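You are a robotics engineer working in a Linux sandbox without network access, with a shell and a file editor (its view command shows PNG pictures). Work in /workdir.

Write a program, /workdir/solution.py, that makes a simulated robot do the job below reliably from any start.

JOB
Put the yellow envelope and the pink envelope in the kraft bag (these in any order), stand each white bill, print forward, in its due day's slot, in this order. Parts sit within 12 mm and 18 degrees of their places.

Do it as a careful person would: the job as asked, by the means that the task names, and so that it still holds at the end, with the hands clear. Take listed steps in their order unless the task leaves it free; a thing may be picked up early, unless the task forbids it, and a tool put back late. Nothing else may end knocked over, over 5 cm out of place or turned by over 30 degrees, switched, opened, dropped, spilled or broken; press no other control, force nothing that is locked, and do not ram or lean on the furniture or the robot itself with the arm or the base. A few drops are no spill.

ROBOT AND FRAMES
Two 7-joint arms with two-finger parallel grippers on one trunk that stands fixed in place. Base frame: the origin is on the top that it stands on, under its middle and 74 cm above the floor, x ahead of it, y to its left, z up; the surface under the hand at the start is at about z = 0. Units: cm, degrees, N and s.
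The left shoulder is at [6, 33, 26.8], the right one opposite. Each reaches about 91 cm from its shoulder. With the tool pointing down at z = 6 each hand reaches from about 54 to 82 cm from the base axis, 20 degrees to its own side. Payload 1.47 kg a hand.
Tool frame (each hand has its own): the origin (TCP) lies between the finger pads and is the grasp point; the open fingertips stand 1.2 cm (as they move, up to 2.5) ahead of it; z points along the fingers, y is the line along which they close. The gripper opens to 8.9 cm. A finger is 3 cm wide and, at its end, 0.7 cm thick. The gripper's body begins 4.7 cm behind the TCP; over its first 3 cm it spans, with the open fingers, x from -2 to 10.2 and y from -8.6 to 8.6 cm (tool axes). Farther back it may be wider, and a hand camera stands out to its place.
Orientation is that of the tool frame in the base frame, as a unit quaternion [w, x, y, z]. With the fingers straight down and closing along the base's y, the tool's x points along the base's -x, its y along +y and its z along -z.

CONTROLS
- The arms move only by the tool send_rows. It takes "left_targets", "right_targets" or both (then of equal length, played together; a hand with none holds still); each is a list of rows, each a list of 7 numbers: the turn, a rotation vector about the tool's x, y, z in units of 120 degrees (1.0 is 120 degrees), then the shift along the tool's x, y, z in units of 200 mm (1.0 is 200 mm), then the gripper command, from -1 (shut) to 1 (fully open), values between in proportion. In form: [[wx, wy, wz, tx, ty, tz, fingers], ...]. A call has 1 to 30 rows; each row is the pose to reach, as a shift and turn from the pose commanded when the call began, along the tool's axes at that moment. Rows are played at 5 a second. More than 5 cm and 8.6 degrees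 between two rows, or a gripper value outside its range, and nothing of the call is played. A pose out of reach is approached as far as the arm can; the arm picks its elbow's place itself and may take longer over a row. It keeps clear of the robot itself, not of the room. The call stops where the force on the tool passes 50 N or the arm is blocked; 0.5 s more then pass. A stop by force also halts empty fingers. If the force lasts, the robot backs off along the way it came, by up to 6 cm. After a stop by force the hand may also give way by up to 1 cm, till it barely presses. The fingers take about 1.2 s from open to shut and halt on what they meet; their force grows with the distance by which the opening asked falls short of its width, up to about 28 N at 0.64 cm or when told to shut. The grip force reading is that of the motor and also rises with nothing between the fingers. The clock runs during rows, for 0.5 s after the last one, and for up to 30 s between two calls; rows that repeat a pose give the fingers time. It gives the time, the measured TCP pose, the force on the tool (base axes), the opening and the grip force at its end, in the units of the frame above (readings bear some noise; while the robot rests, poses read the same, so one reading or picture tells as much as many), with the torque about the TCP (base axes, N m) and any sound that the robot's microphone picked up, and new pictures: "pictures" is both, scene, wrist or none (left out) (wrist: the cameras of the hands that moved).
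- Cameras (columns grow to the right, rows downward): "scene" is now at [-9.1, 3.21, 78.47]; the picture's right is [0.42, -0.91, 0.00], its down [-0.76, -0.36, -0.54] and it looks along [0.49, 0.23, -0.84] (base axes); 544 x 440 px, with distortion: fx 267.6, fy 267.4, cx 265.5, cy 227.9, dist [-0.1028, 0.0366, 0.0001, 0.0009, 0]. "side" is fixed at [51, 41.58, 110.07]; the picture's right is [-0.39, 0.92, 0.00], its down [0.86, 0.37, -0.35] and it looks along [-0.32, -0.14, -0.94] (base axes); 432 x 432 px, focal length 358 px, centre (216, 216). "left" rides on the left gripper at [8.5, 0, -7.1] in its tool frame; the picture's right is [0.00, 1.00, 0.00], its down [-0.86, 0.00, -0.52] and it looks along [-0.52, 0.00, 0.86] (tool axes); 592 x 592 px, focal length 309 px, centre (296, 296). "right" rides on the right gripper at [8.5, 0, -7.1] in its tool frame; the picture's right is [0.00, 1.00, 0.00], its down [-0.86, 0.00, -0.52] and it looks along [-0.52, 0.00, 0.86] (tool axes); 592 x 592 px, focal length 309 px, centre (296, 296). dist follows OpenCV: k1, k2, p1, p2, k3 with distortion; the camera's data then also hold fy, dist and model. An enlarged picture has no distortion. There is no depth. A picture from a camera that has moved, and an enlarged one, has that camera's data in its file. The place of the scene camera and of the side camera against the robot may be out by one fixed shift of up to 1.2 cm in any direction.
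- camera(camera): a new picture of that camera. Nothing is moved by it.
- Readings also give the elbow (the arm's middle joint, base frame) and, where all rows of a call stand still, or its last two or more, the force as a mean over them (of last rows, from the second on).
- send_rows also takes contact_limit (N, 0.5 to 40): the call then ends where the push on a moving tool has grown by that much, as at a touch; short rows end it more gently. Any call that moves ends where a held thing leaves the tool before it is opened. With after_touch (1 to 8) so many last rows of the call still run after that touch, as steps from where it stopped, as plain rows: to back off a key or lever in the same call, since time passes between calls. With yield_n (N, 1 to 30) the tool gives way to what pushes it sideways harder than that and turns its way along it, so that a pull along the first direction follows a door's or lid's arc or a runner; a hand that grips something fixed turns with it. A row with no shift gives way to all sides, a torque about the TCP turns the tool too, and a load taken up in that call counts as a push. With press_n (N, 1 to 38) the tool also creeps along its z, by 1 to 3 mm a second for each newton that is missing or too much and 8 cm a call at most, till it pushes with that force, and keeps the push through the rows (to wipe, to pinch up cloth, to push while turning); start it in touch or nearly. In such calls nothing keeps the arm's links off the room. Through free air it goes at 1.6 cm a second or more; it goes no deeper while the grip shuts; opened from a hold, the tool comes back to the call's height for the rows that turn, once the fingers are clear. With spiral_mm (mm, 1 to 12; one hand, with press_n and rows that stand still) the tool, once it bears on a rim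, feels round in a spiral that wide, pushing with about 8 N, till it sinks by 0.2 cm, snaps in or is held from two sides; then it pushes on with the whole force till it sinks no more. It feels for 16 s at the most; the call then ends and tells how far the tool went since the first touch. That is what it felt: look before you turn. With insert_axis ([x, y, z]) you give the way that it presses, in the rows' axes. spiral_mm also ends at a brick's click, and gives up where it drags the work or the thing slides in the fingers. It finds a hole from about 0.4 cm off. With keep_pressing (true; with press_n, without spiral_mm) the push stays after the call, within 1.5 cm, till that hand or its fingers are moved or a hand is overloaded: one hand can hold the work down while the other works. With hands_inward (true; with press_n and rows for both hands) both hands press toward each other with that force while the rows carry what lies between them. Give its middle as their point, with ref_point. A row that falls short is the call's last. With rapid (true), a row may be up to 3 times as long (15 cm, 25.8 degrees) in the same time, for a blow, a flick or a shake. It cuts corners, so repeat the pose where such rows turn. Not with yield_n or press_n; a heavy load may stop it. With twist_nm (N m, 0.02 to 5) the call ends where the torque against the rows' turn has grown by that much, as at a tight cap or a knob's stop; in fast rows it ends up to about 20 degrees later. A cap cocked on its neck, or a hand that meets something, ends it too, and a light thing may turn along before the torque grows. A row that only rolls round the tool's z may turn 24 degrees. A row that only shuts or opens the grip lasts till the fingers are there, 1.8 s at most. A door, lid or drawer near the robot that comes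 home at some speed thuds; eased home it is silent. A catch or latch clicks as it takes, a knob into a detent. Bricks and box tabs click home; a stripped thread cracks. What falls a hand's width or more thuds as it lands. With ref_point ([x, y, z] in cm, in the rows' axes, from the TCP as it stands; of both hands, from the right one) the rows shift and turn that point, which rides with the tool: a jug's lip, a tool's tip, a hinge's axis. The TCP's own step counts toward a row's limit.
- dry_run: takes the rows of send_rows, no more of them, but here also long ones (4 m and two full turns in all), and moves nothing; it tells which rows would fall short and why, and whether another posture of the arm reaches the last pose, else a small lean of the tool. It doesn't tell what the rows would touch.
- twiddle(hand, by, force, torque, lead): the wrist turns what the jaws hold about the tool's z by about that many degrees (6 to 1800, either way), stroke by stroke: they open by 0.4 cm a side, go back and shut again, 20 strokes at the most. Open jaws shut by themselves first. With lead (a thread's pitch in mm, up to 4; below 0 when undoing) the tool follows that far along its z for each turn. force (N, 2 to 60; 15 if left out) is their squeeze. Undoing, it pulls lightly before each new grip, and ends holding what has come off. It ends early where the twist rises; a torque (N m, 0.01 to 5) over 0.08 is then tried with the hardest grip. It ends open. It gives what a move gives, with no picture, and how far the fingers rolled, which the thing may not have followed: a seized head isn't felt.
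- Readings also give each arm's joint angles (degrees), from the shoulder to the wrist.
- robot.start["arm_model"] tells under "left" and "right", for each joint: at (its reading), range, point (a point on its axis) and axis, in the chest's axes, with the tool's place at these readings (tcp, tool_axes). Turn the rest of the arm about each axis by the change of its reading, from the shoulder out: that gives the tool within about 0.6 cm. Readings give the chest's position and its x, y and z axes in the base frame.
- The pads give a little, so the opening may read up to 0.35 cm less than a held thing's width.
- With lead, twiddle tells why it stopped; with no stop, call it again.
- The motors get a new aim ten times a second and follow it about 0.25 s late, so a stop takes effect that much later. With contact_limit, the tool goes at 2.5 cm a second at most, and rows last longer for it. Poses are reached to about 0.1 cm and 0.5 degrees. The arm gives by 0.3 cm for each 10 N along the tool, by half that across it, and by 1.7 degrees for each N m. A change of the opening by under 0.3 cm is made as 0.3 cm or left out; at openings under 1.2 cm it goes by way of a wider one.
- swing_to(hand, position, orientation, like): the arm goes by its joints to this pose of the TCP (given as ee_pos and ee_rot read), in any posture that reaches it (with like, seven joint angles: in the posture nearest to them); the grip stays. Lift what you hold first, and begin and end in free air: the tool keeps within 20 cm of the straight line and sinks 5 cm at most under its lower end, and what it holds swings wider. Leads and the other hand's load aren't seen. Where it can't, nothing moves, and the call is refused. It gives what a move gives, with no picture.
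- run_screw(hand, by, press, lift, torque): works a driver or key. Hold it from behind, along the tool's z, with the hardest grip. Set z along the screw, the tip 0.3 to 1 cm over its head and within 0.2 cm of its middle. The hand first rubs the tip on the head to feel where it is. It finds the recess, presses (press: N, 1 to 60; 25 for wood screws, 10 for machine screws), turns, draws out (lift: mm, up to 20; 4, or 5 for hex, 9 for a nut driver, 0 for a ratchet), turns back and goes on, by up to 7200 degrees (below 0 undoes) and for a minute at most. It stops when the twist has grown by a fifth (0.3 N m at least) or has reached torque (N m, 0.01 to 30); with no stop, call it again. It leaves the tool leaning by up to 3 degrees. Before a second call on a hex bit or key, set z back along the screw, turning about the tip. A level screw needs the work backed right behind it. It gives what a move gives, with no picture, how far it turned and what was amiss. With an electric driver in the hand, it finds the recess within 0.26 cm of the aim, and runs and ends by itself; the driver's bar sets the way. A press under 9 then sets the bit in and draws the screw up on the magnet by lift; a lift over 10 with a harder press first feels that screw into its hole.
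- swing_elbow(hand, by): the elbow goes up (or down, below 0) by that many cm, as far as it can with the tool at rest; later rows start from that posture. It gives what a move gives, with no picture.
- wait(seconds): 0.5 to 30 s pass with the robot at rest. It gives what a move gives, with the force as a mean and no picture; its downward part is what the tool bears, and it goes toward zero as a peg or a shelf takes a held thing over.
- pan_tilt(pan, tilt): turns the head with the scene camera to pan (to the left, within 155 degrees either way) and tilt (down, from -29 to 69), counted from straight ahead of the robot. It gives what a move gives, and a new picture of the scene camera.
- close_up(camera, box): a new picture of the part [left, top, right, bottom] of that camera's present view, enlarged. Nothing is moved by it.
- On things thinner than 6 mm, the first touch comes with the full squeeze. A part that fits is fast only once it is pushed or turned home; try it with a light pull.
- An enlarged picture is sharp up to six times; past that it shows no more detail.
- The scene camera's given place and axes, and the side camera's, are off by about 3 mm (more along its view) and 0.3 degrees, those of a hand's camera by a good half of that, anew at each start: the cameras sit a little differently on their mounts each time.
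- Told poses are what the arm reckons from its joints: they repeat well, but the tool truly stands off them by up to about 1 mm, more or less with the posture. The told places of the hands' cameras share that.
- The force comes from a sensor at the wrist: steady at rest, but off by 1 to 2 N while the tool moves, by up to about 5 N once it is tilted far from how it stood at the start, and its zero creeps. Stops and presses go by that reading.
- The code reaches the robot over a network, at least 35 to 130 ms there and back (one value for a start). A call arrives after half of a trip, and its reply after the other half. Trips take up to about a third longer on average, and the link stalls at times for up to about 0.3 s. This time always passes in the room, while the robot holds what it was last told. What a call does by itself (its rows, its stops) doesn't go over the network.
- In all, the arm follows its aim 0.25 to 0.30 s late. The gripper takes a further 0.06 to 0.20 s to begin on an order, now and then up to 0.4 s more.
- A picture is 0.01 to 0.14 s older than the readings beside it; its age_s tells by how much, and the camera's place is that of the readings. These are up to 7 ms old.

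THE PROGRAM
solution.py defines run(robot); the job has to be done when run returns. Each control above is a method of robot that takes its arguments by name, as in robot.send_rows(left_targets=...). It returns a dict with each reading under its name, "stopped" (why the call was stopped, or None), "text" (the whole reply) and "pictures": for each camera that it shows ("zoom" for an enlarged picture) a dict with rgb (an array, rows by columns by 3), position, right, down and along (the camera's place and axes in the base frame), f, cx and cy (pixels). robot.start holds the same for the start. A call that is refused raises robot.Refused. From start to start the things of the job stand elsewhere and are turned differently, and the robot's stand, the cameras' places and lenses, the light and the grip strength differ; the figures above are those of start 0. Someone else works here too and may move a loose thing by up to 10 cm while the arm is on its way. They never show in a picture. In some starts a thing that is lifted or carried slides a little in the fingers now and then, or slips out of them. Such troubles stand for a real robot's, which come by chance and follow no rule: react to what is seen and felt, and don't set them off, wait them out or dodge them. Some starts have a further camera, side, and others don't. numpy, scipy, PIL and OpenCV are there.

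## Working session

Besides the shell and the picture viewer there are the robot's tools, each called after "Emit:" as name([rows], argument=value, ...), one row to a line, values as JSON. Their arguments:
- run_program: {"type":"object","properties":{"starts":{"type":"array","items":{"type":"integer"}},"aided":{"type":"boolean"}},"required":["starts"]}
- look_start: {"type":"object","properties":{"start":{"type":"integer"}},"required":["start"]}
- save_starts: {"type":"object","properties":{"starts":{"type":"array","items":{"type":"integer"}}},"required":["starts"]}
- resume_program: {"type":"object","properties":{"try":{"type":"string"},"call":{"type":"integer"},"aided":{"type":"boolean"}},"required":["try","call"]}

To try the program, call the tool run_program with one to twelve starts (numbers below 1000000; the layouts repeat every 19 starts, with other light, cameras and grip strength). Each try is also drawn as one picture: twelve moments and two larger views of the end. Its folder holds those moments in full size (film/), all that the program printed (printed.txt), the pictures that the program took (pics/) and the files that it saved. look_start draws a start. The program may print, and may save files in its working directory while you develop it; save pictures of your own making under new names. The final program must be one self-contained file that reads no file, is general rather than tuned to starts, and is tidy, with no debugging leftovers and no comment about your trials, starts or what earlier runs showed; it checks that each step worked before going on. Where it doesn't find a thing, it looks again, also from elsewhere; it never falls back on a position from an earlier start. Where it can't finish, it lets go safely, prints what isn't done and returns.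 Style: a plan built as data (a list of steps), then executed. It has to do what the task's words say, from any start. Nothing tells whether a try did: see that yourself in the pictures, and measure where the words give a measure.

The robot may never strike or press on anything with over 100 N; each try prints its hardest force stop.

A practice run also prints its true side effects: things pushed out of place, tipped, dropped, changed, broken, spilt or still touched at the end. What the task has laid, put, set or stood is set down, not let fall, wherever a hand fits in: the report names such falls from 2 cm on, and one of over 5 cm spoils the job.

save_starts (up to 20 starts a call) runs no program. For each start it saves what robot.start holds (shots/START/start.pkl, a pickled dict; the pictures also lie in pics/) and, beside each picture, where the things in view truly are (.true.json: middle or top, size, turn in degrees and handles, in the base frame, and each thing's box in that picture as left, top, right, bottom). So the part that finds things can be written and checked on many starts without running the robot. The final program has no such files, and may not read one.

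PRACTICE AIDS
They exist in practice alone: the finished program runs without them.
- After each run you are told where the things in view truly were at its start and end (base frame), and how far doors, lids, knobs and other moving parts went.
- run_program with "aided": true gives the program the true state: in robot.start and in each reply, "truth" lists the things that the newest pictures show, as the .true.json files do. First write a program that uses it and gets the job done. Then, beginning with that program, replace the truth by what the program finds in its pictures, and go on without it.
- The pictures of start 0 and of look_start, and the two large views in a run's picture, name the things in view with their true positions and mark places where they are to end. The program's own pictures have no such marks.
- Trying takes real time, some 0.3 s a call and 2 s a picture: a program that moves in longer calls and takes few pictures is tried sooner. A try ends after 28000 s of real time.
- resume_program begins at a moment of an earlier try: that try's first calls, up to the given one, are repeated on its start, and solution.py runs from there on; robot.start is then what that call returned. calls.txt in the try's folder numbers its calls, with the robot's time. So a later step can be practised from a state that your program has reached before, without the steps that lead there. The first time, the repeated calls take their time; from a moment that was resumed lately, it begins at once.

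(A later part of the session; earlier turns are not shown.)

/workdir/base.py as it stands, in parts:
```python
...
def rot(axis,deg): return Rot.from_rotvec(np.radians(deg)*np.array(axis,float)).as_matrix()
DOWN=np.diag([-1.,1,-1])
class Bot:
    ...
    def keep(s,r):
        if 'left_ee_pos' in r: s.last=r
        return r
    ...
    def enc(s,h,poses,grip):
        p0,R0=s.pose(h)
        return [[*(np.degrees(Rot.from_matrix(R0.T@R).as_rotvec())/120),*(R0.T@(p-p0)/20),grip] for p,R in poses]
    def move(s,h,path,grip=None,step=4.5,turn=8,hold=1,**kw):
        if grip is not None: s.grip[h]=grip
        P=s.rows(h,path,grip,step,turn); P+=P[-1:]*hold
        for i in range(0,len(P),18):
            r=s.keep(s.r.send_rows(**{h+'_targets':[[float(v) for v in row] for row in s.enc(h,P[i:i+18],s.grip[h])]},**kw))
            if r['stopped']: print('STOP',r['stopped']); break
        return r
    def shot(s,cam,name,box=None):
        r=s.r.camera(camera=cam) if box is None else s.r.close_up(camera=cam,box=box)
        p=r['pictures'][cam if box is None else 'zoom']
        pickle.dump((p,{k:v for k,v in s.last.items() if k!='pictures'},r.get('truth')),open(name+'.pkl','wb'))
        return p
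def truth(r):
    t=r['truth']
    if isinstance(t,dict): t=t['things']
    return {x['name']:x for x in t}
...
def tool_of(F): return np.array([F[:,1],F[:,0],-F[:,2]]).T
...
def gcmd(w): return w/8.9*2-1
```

```bash
cd /workdir; grep -E "^BAG" runs/008_start0/printed.txt runs/008_start16/printed.txt | sed -e "s/'size': \[24.1, 0.2, 10.5\], //; s/stop=stopped in row [0-9]* ([a-z]* hand): the force.*got/TOUCH/; s/'name': //; s/q=\[[^]]*\] //; s/e=\[[^]]*\] //" | cut -c1-250; sed -n 30,42p runs/008_start0/calls.txt | tr '\n' ';'; cat base.py > solution.py; cat >> solution.py <<'E'
def run(robot):
    b=Bot(robot); h='right'; b.grip[h]=-1
    def log(tag,r):
        T=truth(r); e=T.get('yellow envelope',{}); print(tag,r['time'],r[h+'_ee_pos'],r[h+'_wrist_force'],e.get('centre'),e.get('tilt'),e.get('foot_top_z'),T.get('kraft bag',{}).get('centre'),r['stopped'])
    c=np.array([37.8,-12.5,0]); up=np.array([0,0,1.])
    side=1; al=18; f=3.4
    F2=rot([0,1,0],-al*side); R2=tool_of(F2); w2=F2[:,2]; out=np.array([side,0,0.])
    foot=c+out*(7.5-f)+up*0.35; tcp=foot+w2*10.5
    log('a',b.move(h,[(tcp+up*18,R2)]))
    log('b',b.move(h,[(tcp+up*1,R2)],step=2.5))
    log('c',b.move(h,[(tcp,R2)],step=0.3))
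    log('d',b.move(h,[(tcp,R2)],grip=gcmd(0.9)))
    for ang in (-18,-12,-6,0,4):
        tip=foot-up*0.35+rot([0,1,0],ang*side)[:,2]*9.4+out*0.35*(ang+18)/22
        log('e%d'%ang,b.move(h,[(tip+w2*2.5,R2)],step=0.6,hold=0))
    b.shot(h,'lean')
    log('f',b.move(h,[(tip+w2*2.5+up*2.5,R2)],step=0.6))
    log('g',b.move(h,[(c+[0,5,34],rot([0,0,1],-90)@DOWN)]))
    b.shot(h,'done')
    log('w',b.keep(robot.wait(seconds=10)))
    log('w',b.keep(robot.wait(seconds=10)))
E
```

```text
runs/008_start0/printed.txt:BAGIN t=48.5 p=[36.35, -12.46, 11.12] F=[-0.3, 0.2, 0.2] w=0.16 g=23.8 stop=None [37.8, -12.5, 6.4]
runs/008_start0/printed.txt:BAG yellow envelope t=51.2 p=[36.45, -12.46, 9.94] F=[-0.2, 0.3, 0.6] w=0.16 g=23.4 TOUCH {'yellow envelope', 'centre': [34.6, -12.5, 5.0], 'yaw': -90.0, 'tilt': 20, 'foot_top_z': [0.0, 9.9]}
runs/008_start0/printed.txt:BAGIN t=95.0 p=[35.32, -12.25, 11.07] F=[-0.4, 0.0, 0.1] w=0.16 g=23.8 stop=None [36.7, -12.3, 6.4]
runs/008_start0/printed.txt:BAG pink envelope t=97.6 p=[35.37, -12.27, 9.96] F=[-0.2, 0.1, 0.5] w=0.16 g=24.2 TOUCH {'pink envelope', 'centre': [33.6, -12.2, 5.0], 'yaw': -90.0, 'tilt': 20, 'foot_top_z': [0.0, 10.0]}
runs/008_start16/printed.txt:BAGIN t=46.6 p=[41.32, -37.5, 11.01] F=[-0.5, -0.1, -0.1] w=0.16 g=16.6 stop=None [42.8, -37.5, 6.4]
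runs/008_start16/printed.txt:BAG yellow envelope t=48.5 p=[41.41, -37.5, 10.43] F=[-0.2, 0.2, 0.7] w=0.16 g=17.7 TOUCH {'yellow envelope', 'centre': [39.4, -37.5, 5.0], 'yaw': -90.0, 'tilt': 20, 'foot_top_z': [0.0, 10.0]}
runs/008_start16/printed.txt:BAGIN t=90.9 p=[39.6, -37.4, 10.99] F=[-0.3, 0.0, 0.0] w=0.16 g=17.1 stop=None [41.1, -37.5, 6.4]
runs/008_start16/printed.txt:BAG pink envelope t=93.3 p=[39.71, -37.39, 10.03] F=[-0.3, 0.1, 0.2] w=0.16 g=17.0 TOUCH {'pink envelope', 'centre': [37.9, -37.4, 5.1], 'yaw': -90.0, 'tilt': 20, 'foot_top_z': [0.2, 10.1]}
30 35.4 s camera;31 36.8 s send_rows;32 36.9 s camera;33 39.2 s send_rows;34 40.6 s send_rows;35 42.3 s send_rows;36 44.6 s send_rows;37 44.7 s camera;38 44.8 s close_up;39 46.0 s send_rows;40 48.5 s send_rows;41 51.2 s send_rows;42 52.6 s send_rows;
```

Emit:
resume_program(try="runs/008_start0", call=36, aided=true)

```text
start 0: the program ran to its end; ended at 82 s after 15 calls; force stops 0; side effects: junk coupons was dropped, not set down; yellow envelope was let fall 5 cm into its place; picture: runs/009_start0/film.png
truly, at the start (base frame, cm): yellow envelope middle [10.2, 57.8, 6.4], turned -115.0 degrees; kraft bag middle [37.8, -12.5, 6.4]; pink envelope middle [12.1, 56.6, 6.8], turned -115.0 degrees; rent bill middle [20.4, 53.5, 8.4], turned -115.0 degrees; phone bill middle [26.3, 50.6, 9.6], turned -115.0 degrees; water bill middle [16.1, 54.8, 7.6], turned -115.0 degrees; dentist bill middle [30.3, 48.9, 10.4], turned -115.0 degrees; power bill middle [24.3, 51.5, 9.2], turned -115.0 degrees; gym bill middle [28.1, 49.2, 10.0], turned -115.0 degrees; gas bill middle [14.4, 56.3, 7.2], turned -115.0 degrees; insurance bill middle [22.1, 51.9, 8.8], turned -115.0 degrees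; cable bill middle [18.2, 54.0, 8.0], turned -115.0 degrees; bill organizer middle [30.8, 20.0, 5.0], turned -90.0 degrees; letter holder middle [19.6, 53.5, 4.9], turned -115.0 degrees
truly, at the end (base frame, cm): yellow envelope middle [38.0, -12.4, 0.2], turned -86.0 degrees; kraft bag middle [37.7, -12.5, 6.4]; pink envelope middle [12.1, 56.6, 6.8], turned -115.0 degrees; rent bill middle [20.3, 53.5, 8.4], turned -115.0 degrees; phone bill middle [26.3, 50.6, 9.6], turned -115.0 degrees; water bill middle [16.1, 54.8, 7.6], turned -115.0 degrees; dentist bill middle [30.3, 48.9, 10.4], turned -115.0 degrees; power bill middle [24.3, 51.5, 9.2], turned -115.0 degrees; gym bill middle [28.1, 49.2, 10.0], turned -115.0 degrees; gas bill middle [14.4, 56.3, 7.2], turned -115.0 degrees; insurance bill middle [22.1, 52.0, 8.8], turned -115.0 degrees; cable bill middle [18.2, 54.0, 8.0], turned -115.0 degrees; letter holder middle [19.6, 53.5, 4.9], turned -115.0 degrees; bill organizer middle [30.8, 20.0, 5.0], turned -90.0 degrees; short upright middle [23.9, -35.2, 3.6], turned -90.0 degrees; top panel middle [37.7, -41.5, 6.6], turned -90.0 degrees
a 46.2 [38.69, -12.41, 28.35] [-0.7, 0.0, -0.2] [40.3, -12.5, 23.3] 18 [18.3, 28.4] [37.8, -12.5, 6.4] None
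b 48.4 [38.69, -12.46, 11.28] [-0.4, 0.1, 0.0] [40.4, -12.5, 6.3] 18 [1.2, 11.3] [37.8, -12.5, 6.4] None
c 50.1 [38.69, -12.48, 10.42] [-0.4, 0.2, 0.1] [40.4, -12.5, 5.4] 18 [0.4, 10.4] [37.8, -12.5, 6.4] None
d 51.1 [38.63, -12.44, 10.38] [-0.2, 0.0, 0.2] [40.2, -12.5, 5.0] 20 [0.0, 10.0] [37.8, -12.5, 6.4] None
e-18 52.2 [38.2, -12.55, 11.26] [-0.6, -0.2, 0.1] [40.0, -12.6, 5.0] 19 [0.0, 10.0] [37.8, -12.5, 6.4] None
e-12 53.3 [39.33, -12.48, 11.59] [-0.6, 0.0, 0.4] [40.7, -12.6, 5.2] 13 [0.0, 10.3] [37.8, -12.5, 6.4] None
e-6 54.3 [40.39, -12.55, 11.74] [-0.6, 0.1, 0.7] [42.2, -12.1, 5.1] 17 [0.0, 10.1] [37.8, -12.5, 6.4] None
e0 55.4 [41.39, -12.46, 11.73] [-0.8, 0.1, -0.2] [42.7, -12.1, 5.2] 11 [0.0, 10.4] [37.8, -12.5, 6.4] None
e4 56.5 [42.09, -12.49, 11.8] [-0.6, 0.1, -0.4] [43.0, -12.0, 5.3] 6 [0.0, 10.5] [37.8, -12.5, 6.4] None
f 58.5 [42.09, -12.49, 14.23] [-0.6, 0.2, 0.0] [38.0, -12.4, 0.1] 90 [0.0, 0.2] [37.7, -12.5, 6.4] None
g 60.3 [37.94, -7.52, 34.0] [-0.3, 0.3, 0.0] [38.0, -12.4, 0.2] 90 [0.0, 0.3] [37.7, -12.5, 6.4] None
w 71.0 [37.95, -7.53, 33.99] [-0.2, 0.2, 0.1] [38.0, -12.4, 0.2] 90 [0.0, 0.3] [37.7, -12.5, 6.4] None
w 81.6 [37.95, -7.53, 33.99] [-0.1, 0.3, 0.1] [38.0, -12.4, 0.2] 90 [0.0, 0.3] [37.7, -12.5, 6.4] None
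```

```bash
cd /workdir; cat base.py > solution.py; cat >> solution.py <<'E'
def run(robot):
    b=Bot(robot); h='right'; b.grip[h]=-1
    def log(tag,r):
        T=truth(r); e=T.get('yellow envelope',{}); print(tag,r['time'],r[h+'_ee_pos'],r[h+'_wrist_force'],e.get('centre'),e.get('tilt'),e.get('foot_top_z'),T.get('kraft bag',{}).get('centre'),(r['stopped'] or '')[:30])
    c=np.array([37.8,-12.5,0]); up=np.array([0,0,1.]); out=np.array([1,0,0.])
    F2=rot([0,1,0],22); R2=tool_of(F2); w2=F2[:,2]
    foot=c-out*6.3+up*0.3; tcp=foot+w2*10.5
    log('a',b.move(h,[(tcp+up*18,R2)]))
    log('b',b.move(h,[(tcp+up*1,R2)],step=2.5))
    log('c',b.move(h,[(tcp,R2)],step=0.3))
    g=2.0
    log('d',b.move(h,[(tcp,R2)],grip=gcmd(g)))
    for ang in (32,40,48,56,63,70,76,82):
        top=c-out*7.0+rot([0,1,0],ang)[:,2]*10.5
        F=rot([0,1,0],np.interp(ang,[26,60,82],[22,-4,-12])); 
        tip=top+F[:,2]*(-min(np.interp(ang,[26,60,82],[2.0,1.1,0.7]),top[2]-0.8))-F[:,0]*g/2
        log('e%d'%ang,b.move(h,[(tip+F[:,2]*2.5,tool_of(F))],step=0.6,turn=3,hold=0))
    b.shot(h,'lean')
    Rr=rot([0,0,1],-90)@DOWN
    log('f',b.move(h,[(c+[0.6,0,7],Rr)],step=1.0,turn=4))
    log('g',b.move(h,[(c+[0,0,20],Rr),(c+[0,5,34],Rr)]))
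    b.shot(h,'done')
    log('w',b.keep(robot.wait(seconds=3)))
E
```

```text
(no output)
```

Emit:
resume_program(try="runs/008_start0", call=36, aided=true)

```text
start 0: the program ran to its end; ended at 68 s after 17 calls; force stops 0; side effects: yellow envelope was let fall 3 cm into its place; picture: runs/010_start0/film.png
truly, at the start (base frame, cm): yellow envelope middle [10.2, 57.8, 6.4], turned -115.0 degrees; kraft bag middle [37.8, -12.5, 6.4]; pink envelope middle [12.1, 56.6, 6.8], turned -115.0 degrees; rent bill middle [20.4, 53.5, 8.4], turned -115.0 degrees; phone bill middle [26.3, 50.6, 9.6], turned -115.0 degrees; water bill middle [16.1, 54.8, 7.6], turned -115.0 degrees; dentist bill middle [30.3, 48.9, 10.4], turned -115.0 degrees; power bill middle [24.3, 51.5, 9.2], turned -115.0 degrees; gym bill middle [28.1, 49.2, 10.0], turned -115.0 degrees; gas bill middle [14.4, 56.3, 7.2], turned -115.0 degrees; insurance bill middle [22.1, 51.9, 8.8], turned -115.0 degrees; cable bill middle [18.2, 54.0, 8.0], turned -115.0 degrees; bill organizer middle [30.8, 20.0, 5.0], turned -90.0 degrees; letter holder middle [19.6, 53.5, 4.9], turned -115.0 degrees
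truly, at the end (base frame, cm): yellow envelope middle [35.2, -12.7, 0.1], turned -90.0 degrees; kraft bag middle [37.2, -12.5, 6.4]; pink envelope middle [12.1, 56.6, 6.8], turned -115.0 degrees; rent bill middle [20.3, 53.5, 8.4], turned -115.0 degrees; phone bill middle [26.3, 50.6, 9.6], turned -115.0 degrees; water bill middle [16.1, 54.8, 7.6], turned -115.0 degrees; dentist bill middle [30.3, 48.9, 10.4], turned -115.0 degrees; power bill middle [24.3, 51.5, 9.2], turned -115.0 degrees; gym bill middle [28.1, 49.2, 10.0], turned -115.0 degrees; gas bill middle [14.4, 56.3, 7.2], turned -115.0 degrees; insurance bill middle [22.1, 52.0, 8.8], turned -115.0 degrees; cable bill middle [18.2, 54.0, 8.0], turned -115.0 degrees; letter holder middle [19.6, 53.5, 4.9], turned -115.0 degrees; bill organizer middle [30.8, 20.0, 5.0], turned -90.0 degrees; short upright middle [23.9, -35.2, 3.6], turned -90.0 degrees; top panel middle [37.7, -41.5, 6.6], turned -90.0 degrees
a 46.0 [35.45, -12.39, 28.03] [-0.3, 0.2, 0.1] [33.5, -12.5, 23.1] 21 [18.2, 28.1] [37.8, -12.5, 6.4] 
b 48.3 [35.36, -12.49, 11.05] [-0.4, 0.2, -0.3] [33.4, -12.6, 6.2] 22 [1.2, 11.1] [37.8, -12.5, 6.4] 
c 49.9 [35.42, -12.51, 10.06] [-0.4, 0.3, -0.1] [33.5, -12.6, 5.2] 22 [0.2, 10.1] [37.8, -12.5, 6.4] 
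d 51.0 [35.42, -12.5, 10.05] [0.2, 0.0, 0.4] [33.9, -12.6, 4.8] 26 [0.0, 9.5] [37.8, -12.5, 6.4] 
e32 52.1 [35.63, -12.44, 9.8] [-0.4, 0.0, 0.1] [34.0, -12.7, 4.7] 28 [0.0, 9.4] [37.8, -12.5, 6.4] 
e40 53.3 [36.76, -12.53, 9.11] [-0.4, 0.1, 0.3] [34.5, -12.7, 4.3] 37 [0.0, 8.6] [37.7, -12.5, 6.4] 
e48 54.6 [37.67, -12.49, 8.17] [-0.4, 0.2, 0.3] [34.6, -12.7, 3.6] 48 [0.0, 7.2] [37.4, -12.5, 6.4] 
e56 55.9 [38.47, -12.53, 7.14] [-0.6, 0.0, -0.2] [35.1, -12.6, 0.1] 90 [0.0, 0.2] [37.2, -12.5, 6.4] 
e63 56.9 [39.1, -12.51, 6.11] [-0.2, 0.2, 0.1] [35.1, -12.6, 0.1] 90 [0.0, 0.2] [37.2, -12.5, 6.4] 
e70 58.0 [39.44, -12.43, 5.07] [-0.7, 0.1, 0.0] [35.2, -12.7, 0.1] 90 [0.0, 0.2] [37.2, -12.5, 6.4] 
e76 59.0 [39.74, -12.55, 3.98] [-0.3, -0.2, 0.0] [35.2, -12.7, 0.1] 90 [0.0, 0.2] [37.2, -12.5, 6.4] 
e82 60.1 [39.82, -12.5, 3.1] [0.1, 0.2, 0.4] [35.2, -12.7, 0.1] 90 [0.0, 0.2] [37.2, -12.5, 6.4] 
f 62.1 [38.39, -12.48, 7.04] [-0.5, -0.1, -0.5] [35.2, -12.7, 0.1] 90 [0.0, 0.2] [37.2, -12.5, 6.4] 
g 64.3 [37.76, -7.62, 34.0] [-0.9, 0.0, -0.3] [35.2, -12.7, 0.1] 90 [0.0, 0.2] [37.2, -12.5, 6.4] 
w 68.1 [37.76, -7.62, 33.99] [-0.8, 0.1, -0.3] [35.2, -12.7, 0.1] 90 [0.0, 0.2] [37.2, -12.5, 6.4]
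```

```bash
cd /workdir && ls && cat base.py kin.py proto.py
```

```text
base.py
kin.py
mont.py
my
pics
proto.py
runs
shots
solution.py
start0
summ.py
import numpy as np, cv2, pickle, time
from scipy.spatial.transform import Rotation as Rot

def quat_to_R(q): return Rot.from_quat([q[1],q[2],q[3],q[0]]).as_matrix()
def R_to_quat(R):
    x,y,z,w=Rot.from_matrix(R).as_quat(); return [w,x,y,z]
def rot(axis,deg): return Rot.from_rotvec(np.radians(deg)*np.array(axis,float)).as_matrix()
DOWN=np.diag([-1.,1,-1])
class Bot:
    def __init__(s,robot):
        s.r=robot; s.last=robot.start; s.grip={'left':1.,'right':1.}; s.n=0
    def pose(s,h): return np.array(s.last[h+'_ee_pos']),quat_to_R(s.last[h+'_ee_rot'])
    def keep(s,r):
        if 'left_ee_pos' in r: s.last=r
        return r
    def rows(s,h,path,grip,step=4.5,turn=8):
        p0,R0=s.pose(h); out=[]; pa,Ra=p0,R0
        for p,R in path:
            p=np.array(p,float); rv=Rot.from_matrix(Ra.T@R).as_rotvec()
            n=max(1,int(np.ceil(max(np.linalg.norm(p-pa)/step,np.degrees(np.linalg.norm(rv))/turn))))
            for i in range(1,n+1):
                out.append((pa+(p-pa)*i/n,Ra@Rot.from_rotvec(rv*i/n).as_matrix()))
            pa,Ra=p,R
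        return out
    def enc(s,h,poses,grip):
        p0,R0=s.pose(h)
        return [[*(np.degrees(Rot.from_matrix(R0.T@R).as_rotvec())/120),*(R0.T@(p-p0)/20),grip] for p,R in poses]
    def move(s,h,path,grip=None,step=4.5,turn=8,hold=1,**kw):
        if grip is not None: s.grip[h]=grip
        P=s.rows(h,path,grip,step,turn); P+=P[-1:]*hold
        for i in range(0,len(P),18):
            r=s.keep(s.r.send_rows(**{h+'_targets':[[float(v) for v in row] for row in s.enc(h,P[i:i+18],s.grip[h])]},**kw))
            if r['stopped']: print('STOP',r['stopped']); break
        return r
    def shot(s,cam,name,box=None):
        r=s.r.camera(camera=cam) if box is None else s.r.close_up(camera=cam,box=box)
        p=r['pictures'][cam if box is None else 'zoom']
        pickle.dump((p,{k:v for k,v in s.last.items() if k!='pictures'},r.get('truth')),open(name+'.pkl','wb'))
        return p
def truth(r):
    t=r['truth']
    if isinstance(t,dict): t=t['things']
    return {x['name']:x for x in t}
CAM_P=np.array([8.5,0,-7.1]); CAM_R=np.array([[0,1,0],[-0.8572,0,-0.515],[-0.515,0,0.8572]]).T
def tool_for_cam(pos,along,down):
    a=np.array(along,float); a/=np.linalg.norm(a); d=np.array(down,float); d-=a*(a@d); d/=np.linalg.norm(d)
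    C=np.array([np.cross(d,a),d,a]).T; R=C@CAM_R.T; R=Rot.from_matrix(R).as_matrix()
    return np.array(pos)-R@CAM_P,R
def env_frame(t):
    yaw=t['yaw']+90; Rz=rot([0,0,1],yaw)
    F=Rz@rot([0,1,0],t['tilt'])
    return np.array(t['centre']),F   # columns n,u,w
def tool_of(F): return np.array([F[:,1],F[:,0],-F[:,2]]).T
def brief(r,h): return f"t={r['time']} p={r[h+'_ee_pos']} F={r[h+'_wrist_force']} w={r[h+'_gripper_width']} g={r[h+'_grasp_force']} q={r[h+'_joint angles']} e={r[h+'_elbow']} stop={r['stopped']}"
def gcmd(w): return w/8.9*2-1
class Arm:
    """Kinematics of one arm from the model that the robot gives."""
    def __init__(s,model,chest):
        s.at=np.array(model['at']); s.pt=np.array(model['point'])+chest; s.ax=np.array(model['axis']); s.ax/=np.linalg.norm(s.ax,axis=1)[:,None]
        s.tcp=np.array(model['tcp'])+chest; s.R=Rot.from_matrix(np.array(model['tool_axes']).T).as_matrix(); s.lim=np.array(model['range'])
    def fk(s,q):
        R=np.eye(3); t=np.zeros(3); pts=[]; axs=[]
        for i in range(7):
            pts.append(R@s.pt[i]+t); axs.append(R@s.ax[i])
            Q=rot(s.ax[i],q[i]-s.at[i]); t=R@(s.pt[i]-Q@s.pt[i])+t; R=R@Q
        return R@s.tcp+t,R@s.R,np.array(pts),np.array(axs)
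    def ik(s,p,R,q0,w=np.ones(7),it=60):
        q=np.array(q0,float)
        for _ in range(it):
            pp,RR,pts,axs=s.fk(q)
            e=np.r_[(p-pp)/30,Rot.from_matrix(R@RR.T).as_rotvec()]
            J=np.vstack([np.cross(axs,pp-pts).T/30,axs.T])*w
            dq=w*(J.T@np.linalg.solve(J@J.T+1e-3*np.eye(6),e)); dq*=min(1,0.3/max(1e-9,np.abs(dq).max()))
            q=np.clip(q+np.degrees(dq),s.lim[:,0]+3,s.lim[:,1]-3)
            if np.linalg.norm(e)<1e-4: break
        return q,np.linalg.norm(e)
def run(robot):
    t00=time.time()
    b=Bot(robot); T=truth(robot.start)
    arms={h:Arm(robot.start['arm_model'][h],np.array(robot.start['chest position'])) for h in('left','right')}
    held={}; prev={}
    k0=b.keep
    def keep(r):
        k0(r)
        if 'truth' in r and 'time' not in r: r={**b.last,'truth':r['truth'],'text':''}
        if 'truth' in r:
            for n,t in truth(r).items():
                c=np.array(t['centre'])
                if n in held:
                    h=held[n]; p,R=b.pose(h); rel=R.T@(c-p); z=t['foot_top_z']
                    cur=np.r_[rel,z[1]-z[0]]
                    if ('rel',n) in prev and np.abs(cur-prev['rel',n]).max()>0.35: print('EVENT slip',n,r['time'],np.round(prev['rel',n],1),np.round(cur,1),t['centre'],t['tilt'],t['yaw'],'w',r[h+'_gripper_width'],'at',r[h+'_ee_pos'],r['stopped'])
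                    prev['rel',n]=cur
                elif n in T and n!='short upright' and np.abs(c-T[n]['centre']).max()>0.45: print('EVENT move',n,r['time'],T[n]['centre'],'->',t['centre'],T[n].get('yaw'),t.get('yaw'),t.get('tilt'),'hands',r['left_ee_pos'],r['right_ee_pos'])
                T[n]=t
            print('Q',r['time'],r['left_joint angles'],r['right_joint angles'])
            for l in r['text'].split('\n'):
                if any(w in l for w in('sound','reach','heard','left the','slid','slip')): print('TEXT',r['time'],l)
        return r
    b.keep=keep
    def shot(cam,tag,box=None):
        r=robot.camera(camera=cam) if box is None else robot.close_up(camera=cam,box=[int(v) for v in box])
        b.keep(r); p=r['pictures'][cam if box is None else 'zoom']; b.n+=1
        pickle.dump((p,{k:v for k,v in b.last.items() if k not in('pictures','truth')},dict(T)),open('%03d_%s.pkl'%(b.n,tag),'wb'))
        return p
    def box_of(p,P,m=10):
        d=np.array(P)-p['position']; u=d@p['right']/(d@p['along'])*p['f']+p['cx']; v=d@p['down']/(d@p['along'])*p['f']+p['cy']
        H,W=p['rgb'].shape[:2]
        return [max(0,u.min()-m),max(0,v.min()-m),min(W,u.max()+m),min(H,v.max()+m)]
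    Rr=rot([0,0,1],-90)@DOWN
    def swing(h,p,R,q0):
        q,e=arms[h].ik(np.array(p,float),R,q0)
        b.keep(robot.swing_to(hand=h,position=[float(v) for v in p],orientation=[float(v) for v in R_to_quat(R)],like=[float(v) for v in q]))
    swing('right',[36,-24,42],Rr,[10,-30,0,120,0,90,-80])
    swing('left',[32,30,42],Rr,[-10,-35,5,125,0,90,85])
    b.keep(robot.pan_tilt(pan=8,tilt=56))
    scene=shot('scene','scene0'); shot('left','left0'); shot('right','right0')
    bagc=np.array(T['kraft bag']['centre']); org=bagc+[-7,32.5,0]; org[2]=0
    b.move('left',[([org[0],org[1]+8,34],Rr)]); shot('left','org0')
    def read(tag):
        c,F=env_frame(T['rent bill'] if tag=='read' else T['cable bill']); n=F[:,0]*[1,1,0]; n/=np.linalg.norm(n); u=F[:,1]
        R=np.array([u,n,[0,0,-1]]).T
        p=c-n*(14 if tag=='read' else 10); p[2]=39
        b.move('left',[(p,R)],grip=gcmd(0.75),hold=2); pic=shot('left',tag)
        shot('left',tag+'z',box_of(pic,[c+a*n+s*u+[0,0,z] for a,z in((-12,2),(13,8)) for s in(-14,14)]))
        shot('left',tag+'zz',box_of(pic,[c+a*n+s*u+[0,0,z] for a,z in((-7,2),(13,8)) for s in(-10,3)]))
    read('read')
    def pick(h,n):
        for _ in range(3):
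            c,F=env_frame(T[n]); R=tool_of(F); w=F[:,2]; top=c+5.25*w
            b.move(h,[(top+w*(28-top[2]),R)],grip=gcmd(0.75),hold=1); shot(h,'hover_'+n[:4])
            r=b.move(h,[(top+w*3.5,R)],hold=1)
            if np.linalg.norm(c-T[n]['centre'])<0.2: break
            b.move(h,[(top+w*(30-top[2]),R)])
        if n[0] in 'ypd': shot(h,'near_'+n[:4])
        r=b.move(h,[(top,R)],contact_limit=4); print('PICK',n,np.round(top,2),brief(r,h))
        p,_=b.pose(h)
        r=b.move(h,[(p,R)],grip=-1,hold=0); held[n]=h; prev['rel',n]=np.array([0,0,5.25,10.4])
        r=b.move(h,[(p+w*6,R),(top+w*(30-top[2]),R)],hold=0)
        return n in held and r[h+'_gripper_width']>0.05
    def offs(h,n):
        p,R=b.pose(h); return R.T@(np.array(T[n]['centre'])-p)
    def inhand(h,n):
        p,R=b.pose(h)
        shot('scene','held_'+n[:4],box_of(scene,[p+R[:,0]*s+R[:,2]*z for s in(-15,15) for z in(-3,13)],4))
    def stand(h,n,k):
        F2=rot([0,1,0],7); R2=tool_of(F2); w2=F2[:,2]
        org=np.array(T['bill organizer']['centre'])
        piv=np.array([org[0]-9.65+2.4*k,org[1],2.4+0.5*k])
        p,R=b.pose(h); goal=piv+w2*(30-piv[2])
        r=b.move(h,[(goal+[0,3,0],R2)]); shot(h,'org_'+n[:4]); inhand(h,n)
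        if r[h+'_gripper_width']<0.05: return False
        org=np.array(T['bill organizer']['centre']); piv=np.array([org[0]-9.65+2.4*k,org[1],2.4+0.5*k]); goal=piv+w2*(30-piv[2])
        o=offs(h,n); piv[1]-=o[0]; goal[1]-=o[0]
        r=b.move(h,[(goal,R2),(piv+w2*(14.5+o[2]-5.25),R2)],hold=0)
        r=b.move(h,[(piv+w2*7,R2)],contact_limit=3); print('STAND',n,k,brief(r,h))
        p,_=b.pose(h); held.pop(n)
        r=b.move(h,[(p,R2)],grip=gcmd(0.75),hold=0)
        r=b.move(h,[(p+w2*1.5,R2),(p+w2*3,R2),(p+w2*(28-p[2]),R2)],hold=0); print('  stood',T[n]['centre'],T[n]['tilt'])
        if k in(1,4,8): shot(h,'stood_'+n[:4])
        return True
    def bag(h,n,side):
        F2=rot([0,1,0],20); R2=tool_of(F2); w2=F2[:,2]; up=np.array([0,0,1.])
        for _ in range(3):
            c=np.array(T['kraft bag']['centre']); tcp=np.array([c[0]-1.4,c[1],10.1])
            r=b.move(h,[([c[0],c[1]+5,34],Rr)]); shot(h,'bag_'+n[:4]); inhand(h,n)
            r=b.move(h,[(tcp+up*18,R2)],hold=0)
            if np.linalg.norm(c-T['kraft bag']['centre'])<0.2: break
        if r[h+'_gripper_width']<0.05: return False
        o=offs(h,n); tcp[1]-=o[0]
        r=b.move(h,[(tcp+up*18,R2),(tcp+up*1.0,R2)],step=2.5); print('BAGIN',brief(r,h),T['kraft bag']['centre']); r=b.move(h,[(tcp-up*1,R2)],step=0.15,contact_limit=2); print('BAG',n,brief(r,h),T[n])
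        p,_=b.pose(h); held.pop(n)
        r=b.move(h,[(p,R2)],grip=gcmd(0.75),hold=0)
        r=b.move(h,[(p+w2*1.5,R2),(p+w2*3,R2),(p+w2*3+up*8,R2),([c[0],c[1]+5,34],Rr)]); shot(h,'bagged_'+n[:4]); print('  bagged',T[n],T['kraft bag']['centre'])
        return True
    def fail(n):
        print('LOST',n,T[n]); held.pop(n,None); shot('scene','lost')
    for n,side in(('yellow envelope',1),('pink envelope',-1)):
        if not(pick('left',n) and stand('left',n,1)): fail(n); continue
        b.move('left',[([32,max(30,org[1]+30),34],Rr)])
        if not(pick('right',n) and bag('right',n,side)): fail(n)
        if org[1]>0 : b.move('right',[([36,min(-24,org[1]-30),36],Rr)])
    for k,n in enumerate(['rent','phone','water','dentist','power','gym','gas','insurance','cable']):
        n+=' bill'
        if k==6: read('read2')
        if not(pick('left',n) and stand('left',n,k)): fail(n)
    org=np.array(T['bill organizer']['centre'])
    b.move('left',[([org[0]-12,org[1]+3,39],Rr)]); shot('left','final'); shot('left','finalz',[296,20,592,316]); shot('scene','finalscene')
    print('\n'*5+'real',time.time()-t00,' '*1500)
```

```bash
cd /workdir && tail -n +150 solution.py | tail -120; cat mont.py; cat summ.py; ls runs
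```

```text
import sys,cv2,numpy as np,pickle
def load(f):
    if f.endswith('.pkl'): return pickle.load(open(f,'rb'))[0]['rgb'][...,::-1].copy()
    return cv2.imread(f)
def mont(ims,out,cols=3,size=None):
    if size: ims=[cv2.resize(i,(size,int(size*i.shape[0]/i.shape[1])),interpolation=cv2.INTER_AREA) for i in ims]
    H=max(i.shape[0] for i in ims); W=max(i.shape[1] for i in ims)
    rows=-(-len(ims)//cols); M=np.zeros((rows*H,cols*W,3),np.uint8)
    for k,i in enumerate(ims): M[k//cols*H:k//cols*H+i.shape[0],k%cols*W:k%cols*W+i.shape[1]]=i
    cv2.imwrite(out,M)
if __name__=='__main__':
    out,cols,size=sys.argv[1],int(sys.argv[2]),int(sys.argv[3])
    ims=[load(f) for f in sys.argv[4:]]
    print([i.shape for i in ims][:8])
    mont(ims,out,cols,size or None)
import json,glob,pickle,sys
for s in range(19):
    d=pickle.load(open(f'shots/{s}/start.pkl','rb'))
    th={}
    for f in glob.glob(f'shots/{s}/pics/*.true.json'):
        for t in json.load(open(f))['things']: th[t['name']]=t
    env=[t for n,t in th.items() if t.get('size')==[24.1,0.2,10.5]]
    env.sort(key=lambda t:t['centre'][2])
    g=lambda n: (th[n]['centre'][:2],th[n].get('yaw')) if n in th else None
    print(s,'L',d['left_ee_pos'],'R',d['right_ee_pos'],'side' in d['pictures'],'hold',g('letter holder'),env[0]['yaw'],'org',g('bill organizer'),'bag',g('kraft bag'),''.join(t['name'][:2] for t in env))
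    print('     ',d['left_joint angles'],d['right_joint angles'])
002_start3
003_start3
004_start3
006_start11
006_start5
007_start11
007_start5
008_start0
008_start16
008_start5
008_start6
009_start0
010_start0
```

```bash
cd /workdir && sed -n '/^def run/,$p' solution.py; cat runs/010_start0/printed.txt | cut -c1-330 | head -60
```

```text
def run(robot):
    b=Bot(robot); h='right'; b.grip[h]=-1
    def log(tag,r):
        T=truth(r); e=T.get('yellow envelope',{}); print(tag,r['time'],r[h+'_ee_pos'],r[h+'_wrist_force'],e.get('centre'),e.get('tilt'),e.get('foot_top_z'),T.get('kraft bag',{}).get('centre'),(r['stopped'] or '')[:30])
    c=np.array([37.8,-12.5,0]); up=np.array([0,0,1.]); out=np.array([1,0,0.])
    F2=rot([0,1,0],22); R2=tool_of(F2); w2=F2[:,2]
    foot=c-out*6.3+up*0.3; tcp=foot+w2*10.5
    log('a',b.move(h,[(tcp+up*18,R2)]))
    log('b',b.move(h,[(tcp+up*1,R2)],step=2.5))
    log('c',b.move(h,[(tcp,R2)],step=0.3))
    g=2.0
    log('d',b.move(h,[(tcp,R2)],grip=gcmd(g)))
    for ang in (32,40,48,56,63,70,76,82):
        top=c-out*7.0+rot([0,1,0],ang)[:,2]*10.5
        F=rot([0,1,0],np.interp(ang,[26,60,82],[22,-4,-12])); 
        tip=top+F[:,2]*(-min(np.interp(ang,[26,60,82],[2.0,1.1,0.7]),top[2]-0.8))-F[:,0]*g/2
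        log('e%d'%ang,b.move(h,[(tip+F[:,2]*2.5,tool_of(F))],step=0.6,turn=3,hold=0))
    b.shot(h,'lean')
    Rr=rot([0,0,1],-90)@DOWN
    log('f',b.move(h,[(c+[0.6,0,7],Rr)],step=1.0,turn=4))
    log('g',b.move(h,[(c+[0,0,20],Rr),(c+[0,5,34],Rr)]))
    b.shot(h,'done')
    log('w',b.keep(robot.wait(seconds=3)))
a 46.0 [35.45, -12.39, 28.03] [-0.3, 0.2, 0.1] [33.5, -12.5, 23.1] 21 [18.2, 28.1] [37.8, -12.5, 6.4] 
b 48.3 [35.36, -12.49, 11.05] [-0.4, 0.2, -0.3] [33.4, -12.6, 6.2] 22 [1.2, 11.1] [37.8, -12.5, 6.4] 
c 49.9 [35.42, -12.51, 10.06] [-0.4, 0.3, -0.1] [33.5, -12.6, 5.2] 22 [0.2, 10.1] [37.8, -12.5, 6.4] 
d 51.0 [35.42, -12.5, 10.05] [0.2, 0.0, 0.4] [33.9, -12.6, 4.8] 26 [0.0, 9.5] [37.8, -12.5, 6.4] 
e32 52.1 [35.63, -12.44, 9.8] [-0.4, 0.0, 0.1] [34.0, -12.7, 4.7] 28 [0.0, 9.4] [37.8, -12.5, 6.4] 
e40 53.3 [36.76, -12.53, 9.11] [-0.4, 0.1, 0.3] [34.5, -12.7, 4.3] 37 [0.0, 8.6] [37.7, -12.5, 6.4] 
e48 54.6 [37.67, -12.49, 8.17] [-0.4, 0.2, 0.3] [34.6, -12.7, 3.6] 48 [0.0, 7.2] [37.4, -12.5, 6.4] 
e56 55.9 [38.47, -12.53, 7.14] [-0.6, 0.0, -0.2] [35.1, -12.6, 0.1] 90 [0.0, 0.2] [37.2, -12.5, 6.4] 
e63 56.9 [39.1, -12.51, 6.11] [-0.2, 0.2, 0.1] [35.1, -12.6, 0.1] 90 [0.0, 0.2] [37.2, -12.5, 6.4] 
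e70 58.0 [39.44, -12.43, 5.07] [-0.7, 0.1, 0.0] [35.2, -12.7, 0.1] 90 [0.0, 0.2] [37.2, -12.5, 6.4] 
e76 59.0 [39.74, -12.55, 3.98] [-0.3, -0.2, 0.0] [35.2, -12.7, 0.1] 90 [0.0, 0.2] [37.2, -12.5, 6.4] 
e82 60.1 [39.82, -12.5, 3.1] [0.1, 0.2, 0.4] [35.2, -12.7, 0.1] 90 [0.0, 0.2] [37.2, -12.5, 6.4] 
f 62.1 [38.39, -12.48, 7.04] [-0.5, -0.1, -0.5] [35.2, -12.7, 0.1] 90 [0.0, 0.2] [37.2, -12.5, 6.4] 
g 64.3 [37.76, -7.62, 34.0] [-0.9, 0.0, -0.3] [35.2, -12.7, 0.1] 90 [0.0, 0.2] [37.2, -12.5, 6.4] 
w 68.1 [37.76, -7.62, 33.99] [-0.8, 0.1, -0.3] [35.2, -12.7, 0.1] 90 [0.0, 0.2] [37.2, -12.5, 6.4] 
```

View /workdir/start0/pics/000_scene.png

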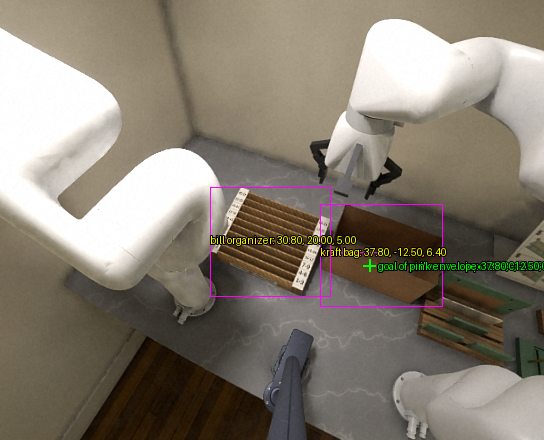

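```bash
cd /workdir && cat > exp.py <<'EOF'
def run(robot):
    b=Bot(robot); h='right'; b.grip[h]=-1
    def log(tag,r):
        T=truth(r); e=T.get('yellow envelope',{}); print(tag,r['time'],r[h+'_ee_pos'],r[h+'_gripper_width'],r[h+'_wrist_force'],e.get('centre'),e.get('tilt'),e.get('foot_top_z'),T.get('kraft bag',{}).get('centre'),(r['stopped'] or '')[:30])
    c=np.array([37.8,-12.5,0]); up=np.array([0,0,1.]); out=np.array([1,0,0.])
    F2=rot([0,1,0],22); R2=tool_of(F2); w2=F2[:,2]
    foot=c-out*6.6+up*0.3; tcp=foot+w2*10.5
    log('a',b.move(h,[(tcp+up*18,R2)]))
    log('b',b.move(h,[(tcp+up*1,R2)],step=2.5))
    log('c',b.move(h,[(tcp,R2)],step=0.3))
    log('d',b.move(h,[(tcp,R2)],grip=gcmd(1.3),hold=0))
    A=[26,45,60,72,80]
    def pose(ang):
        top=c-out*np.interp(ang,A,[6.8,7.4,7.7,7.8,7.8])+rot([0,1,0],ang)[:,2]*10.5
        g=np.interp(ang,A,[1.3,3,4,4.5,4.5])
        F=rot([0,1,0],np.interp(ang,A,[22,17,7,1,-2])); 
        tip=top-F[:,2]*np.interp(ang,A,[2.2,2.0,1.7,1.2,0.8])-F[:,0]*g/2
        return tip+F[:,2]*(2.5-0.016*g*g),tool_of(F),g
    for angs in ((32,38,44),(49,54),(58,62),(66,70),(73,76),(80,)):
        P=[pose(a) for a in angs]
        rows=[[float(v) for v in b.enc(h,[(p,R)],gcmd(g))[0]] for p,R,g in P]
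        log('e%d'%angs[-1],b.keep(robot.send_rows(right_targets=rows))); b.grip[h]=gcmd(P[-1][2])
    b.shot(h,'lean')
    Rr=rot([0,0,1],-90)@DOWN
    log('f',b.move(h,[(c+[0,0,7],Rr)],step=1.0,turn=4))
    log('g',b.move(h,[(c+[0,0,7],Rr)],grip=gcmd(0.75),hold=0))
    log('g',b.move(h,[(c+[0,0,20],Rr),(c+[0,5,34],Rr)]))
    b.shot(h,'done')
EOF
cat base.py kin.py exp.py > solution.py
```

```text
(no output)
```

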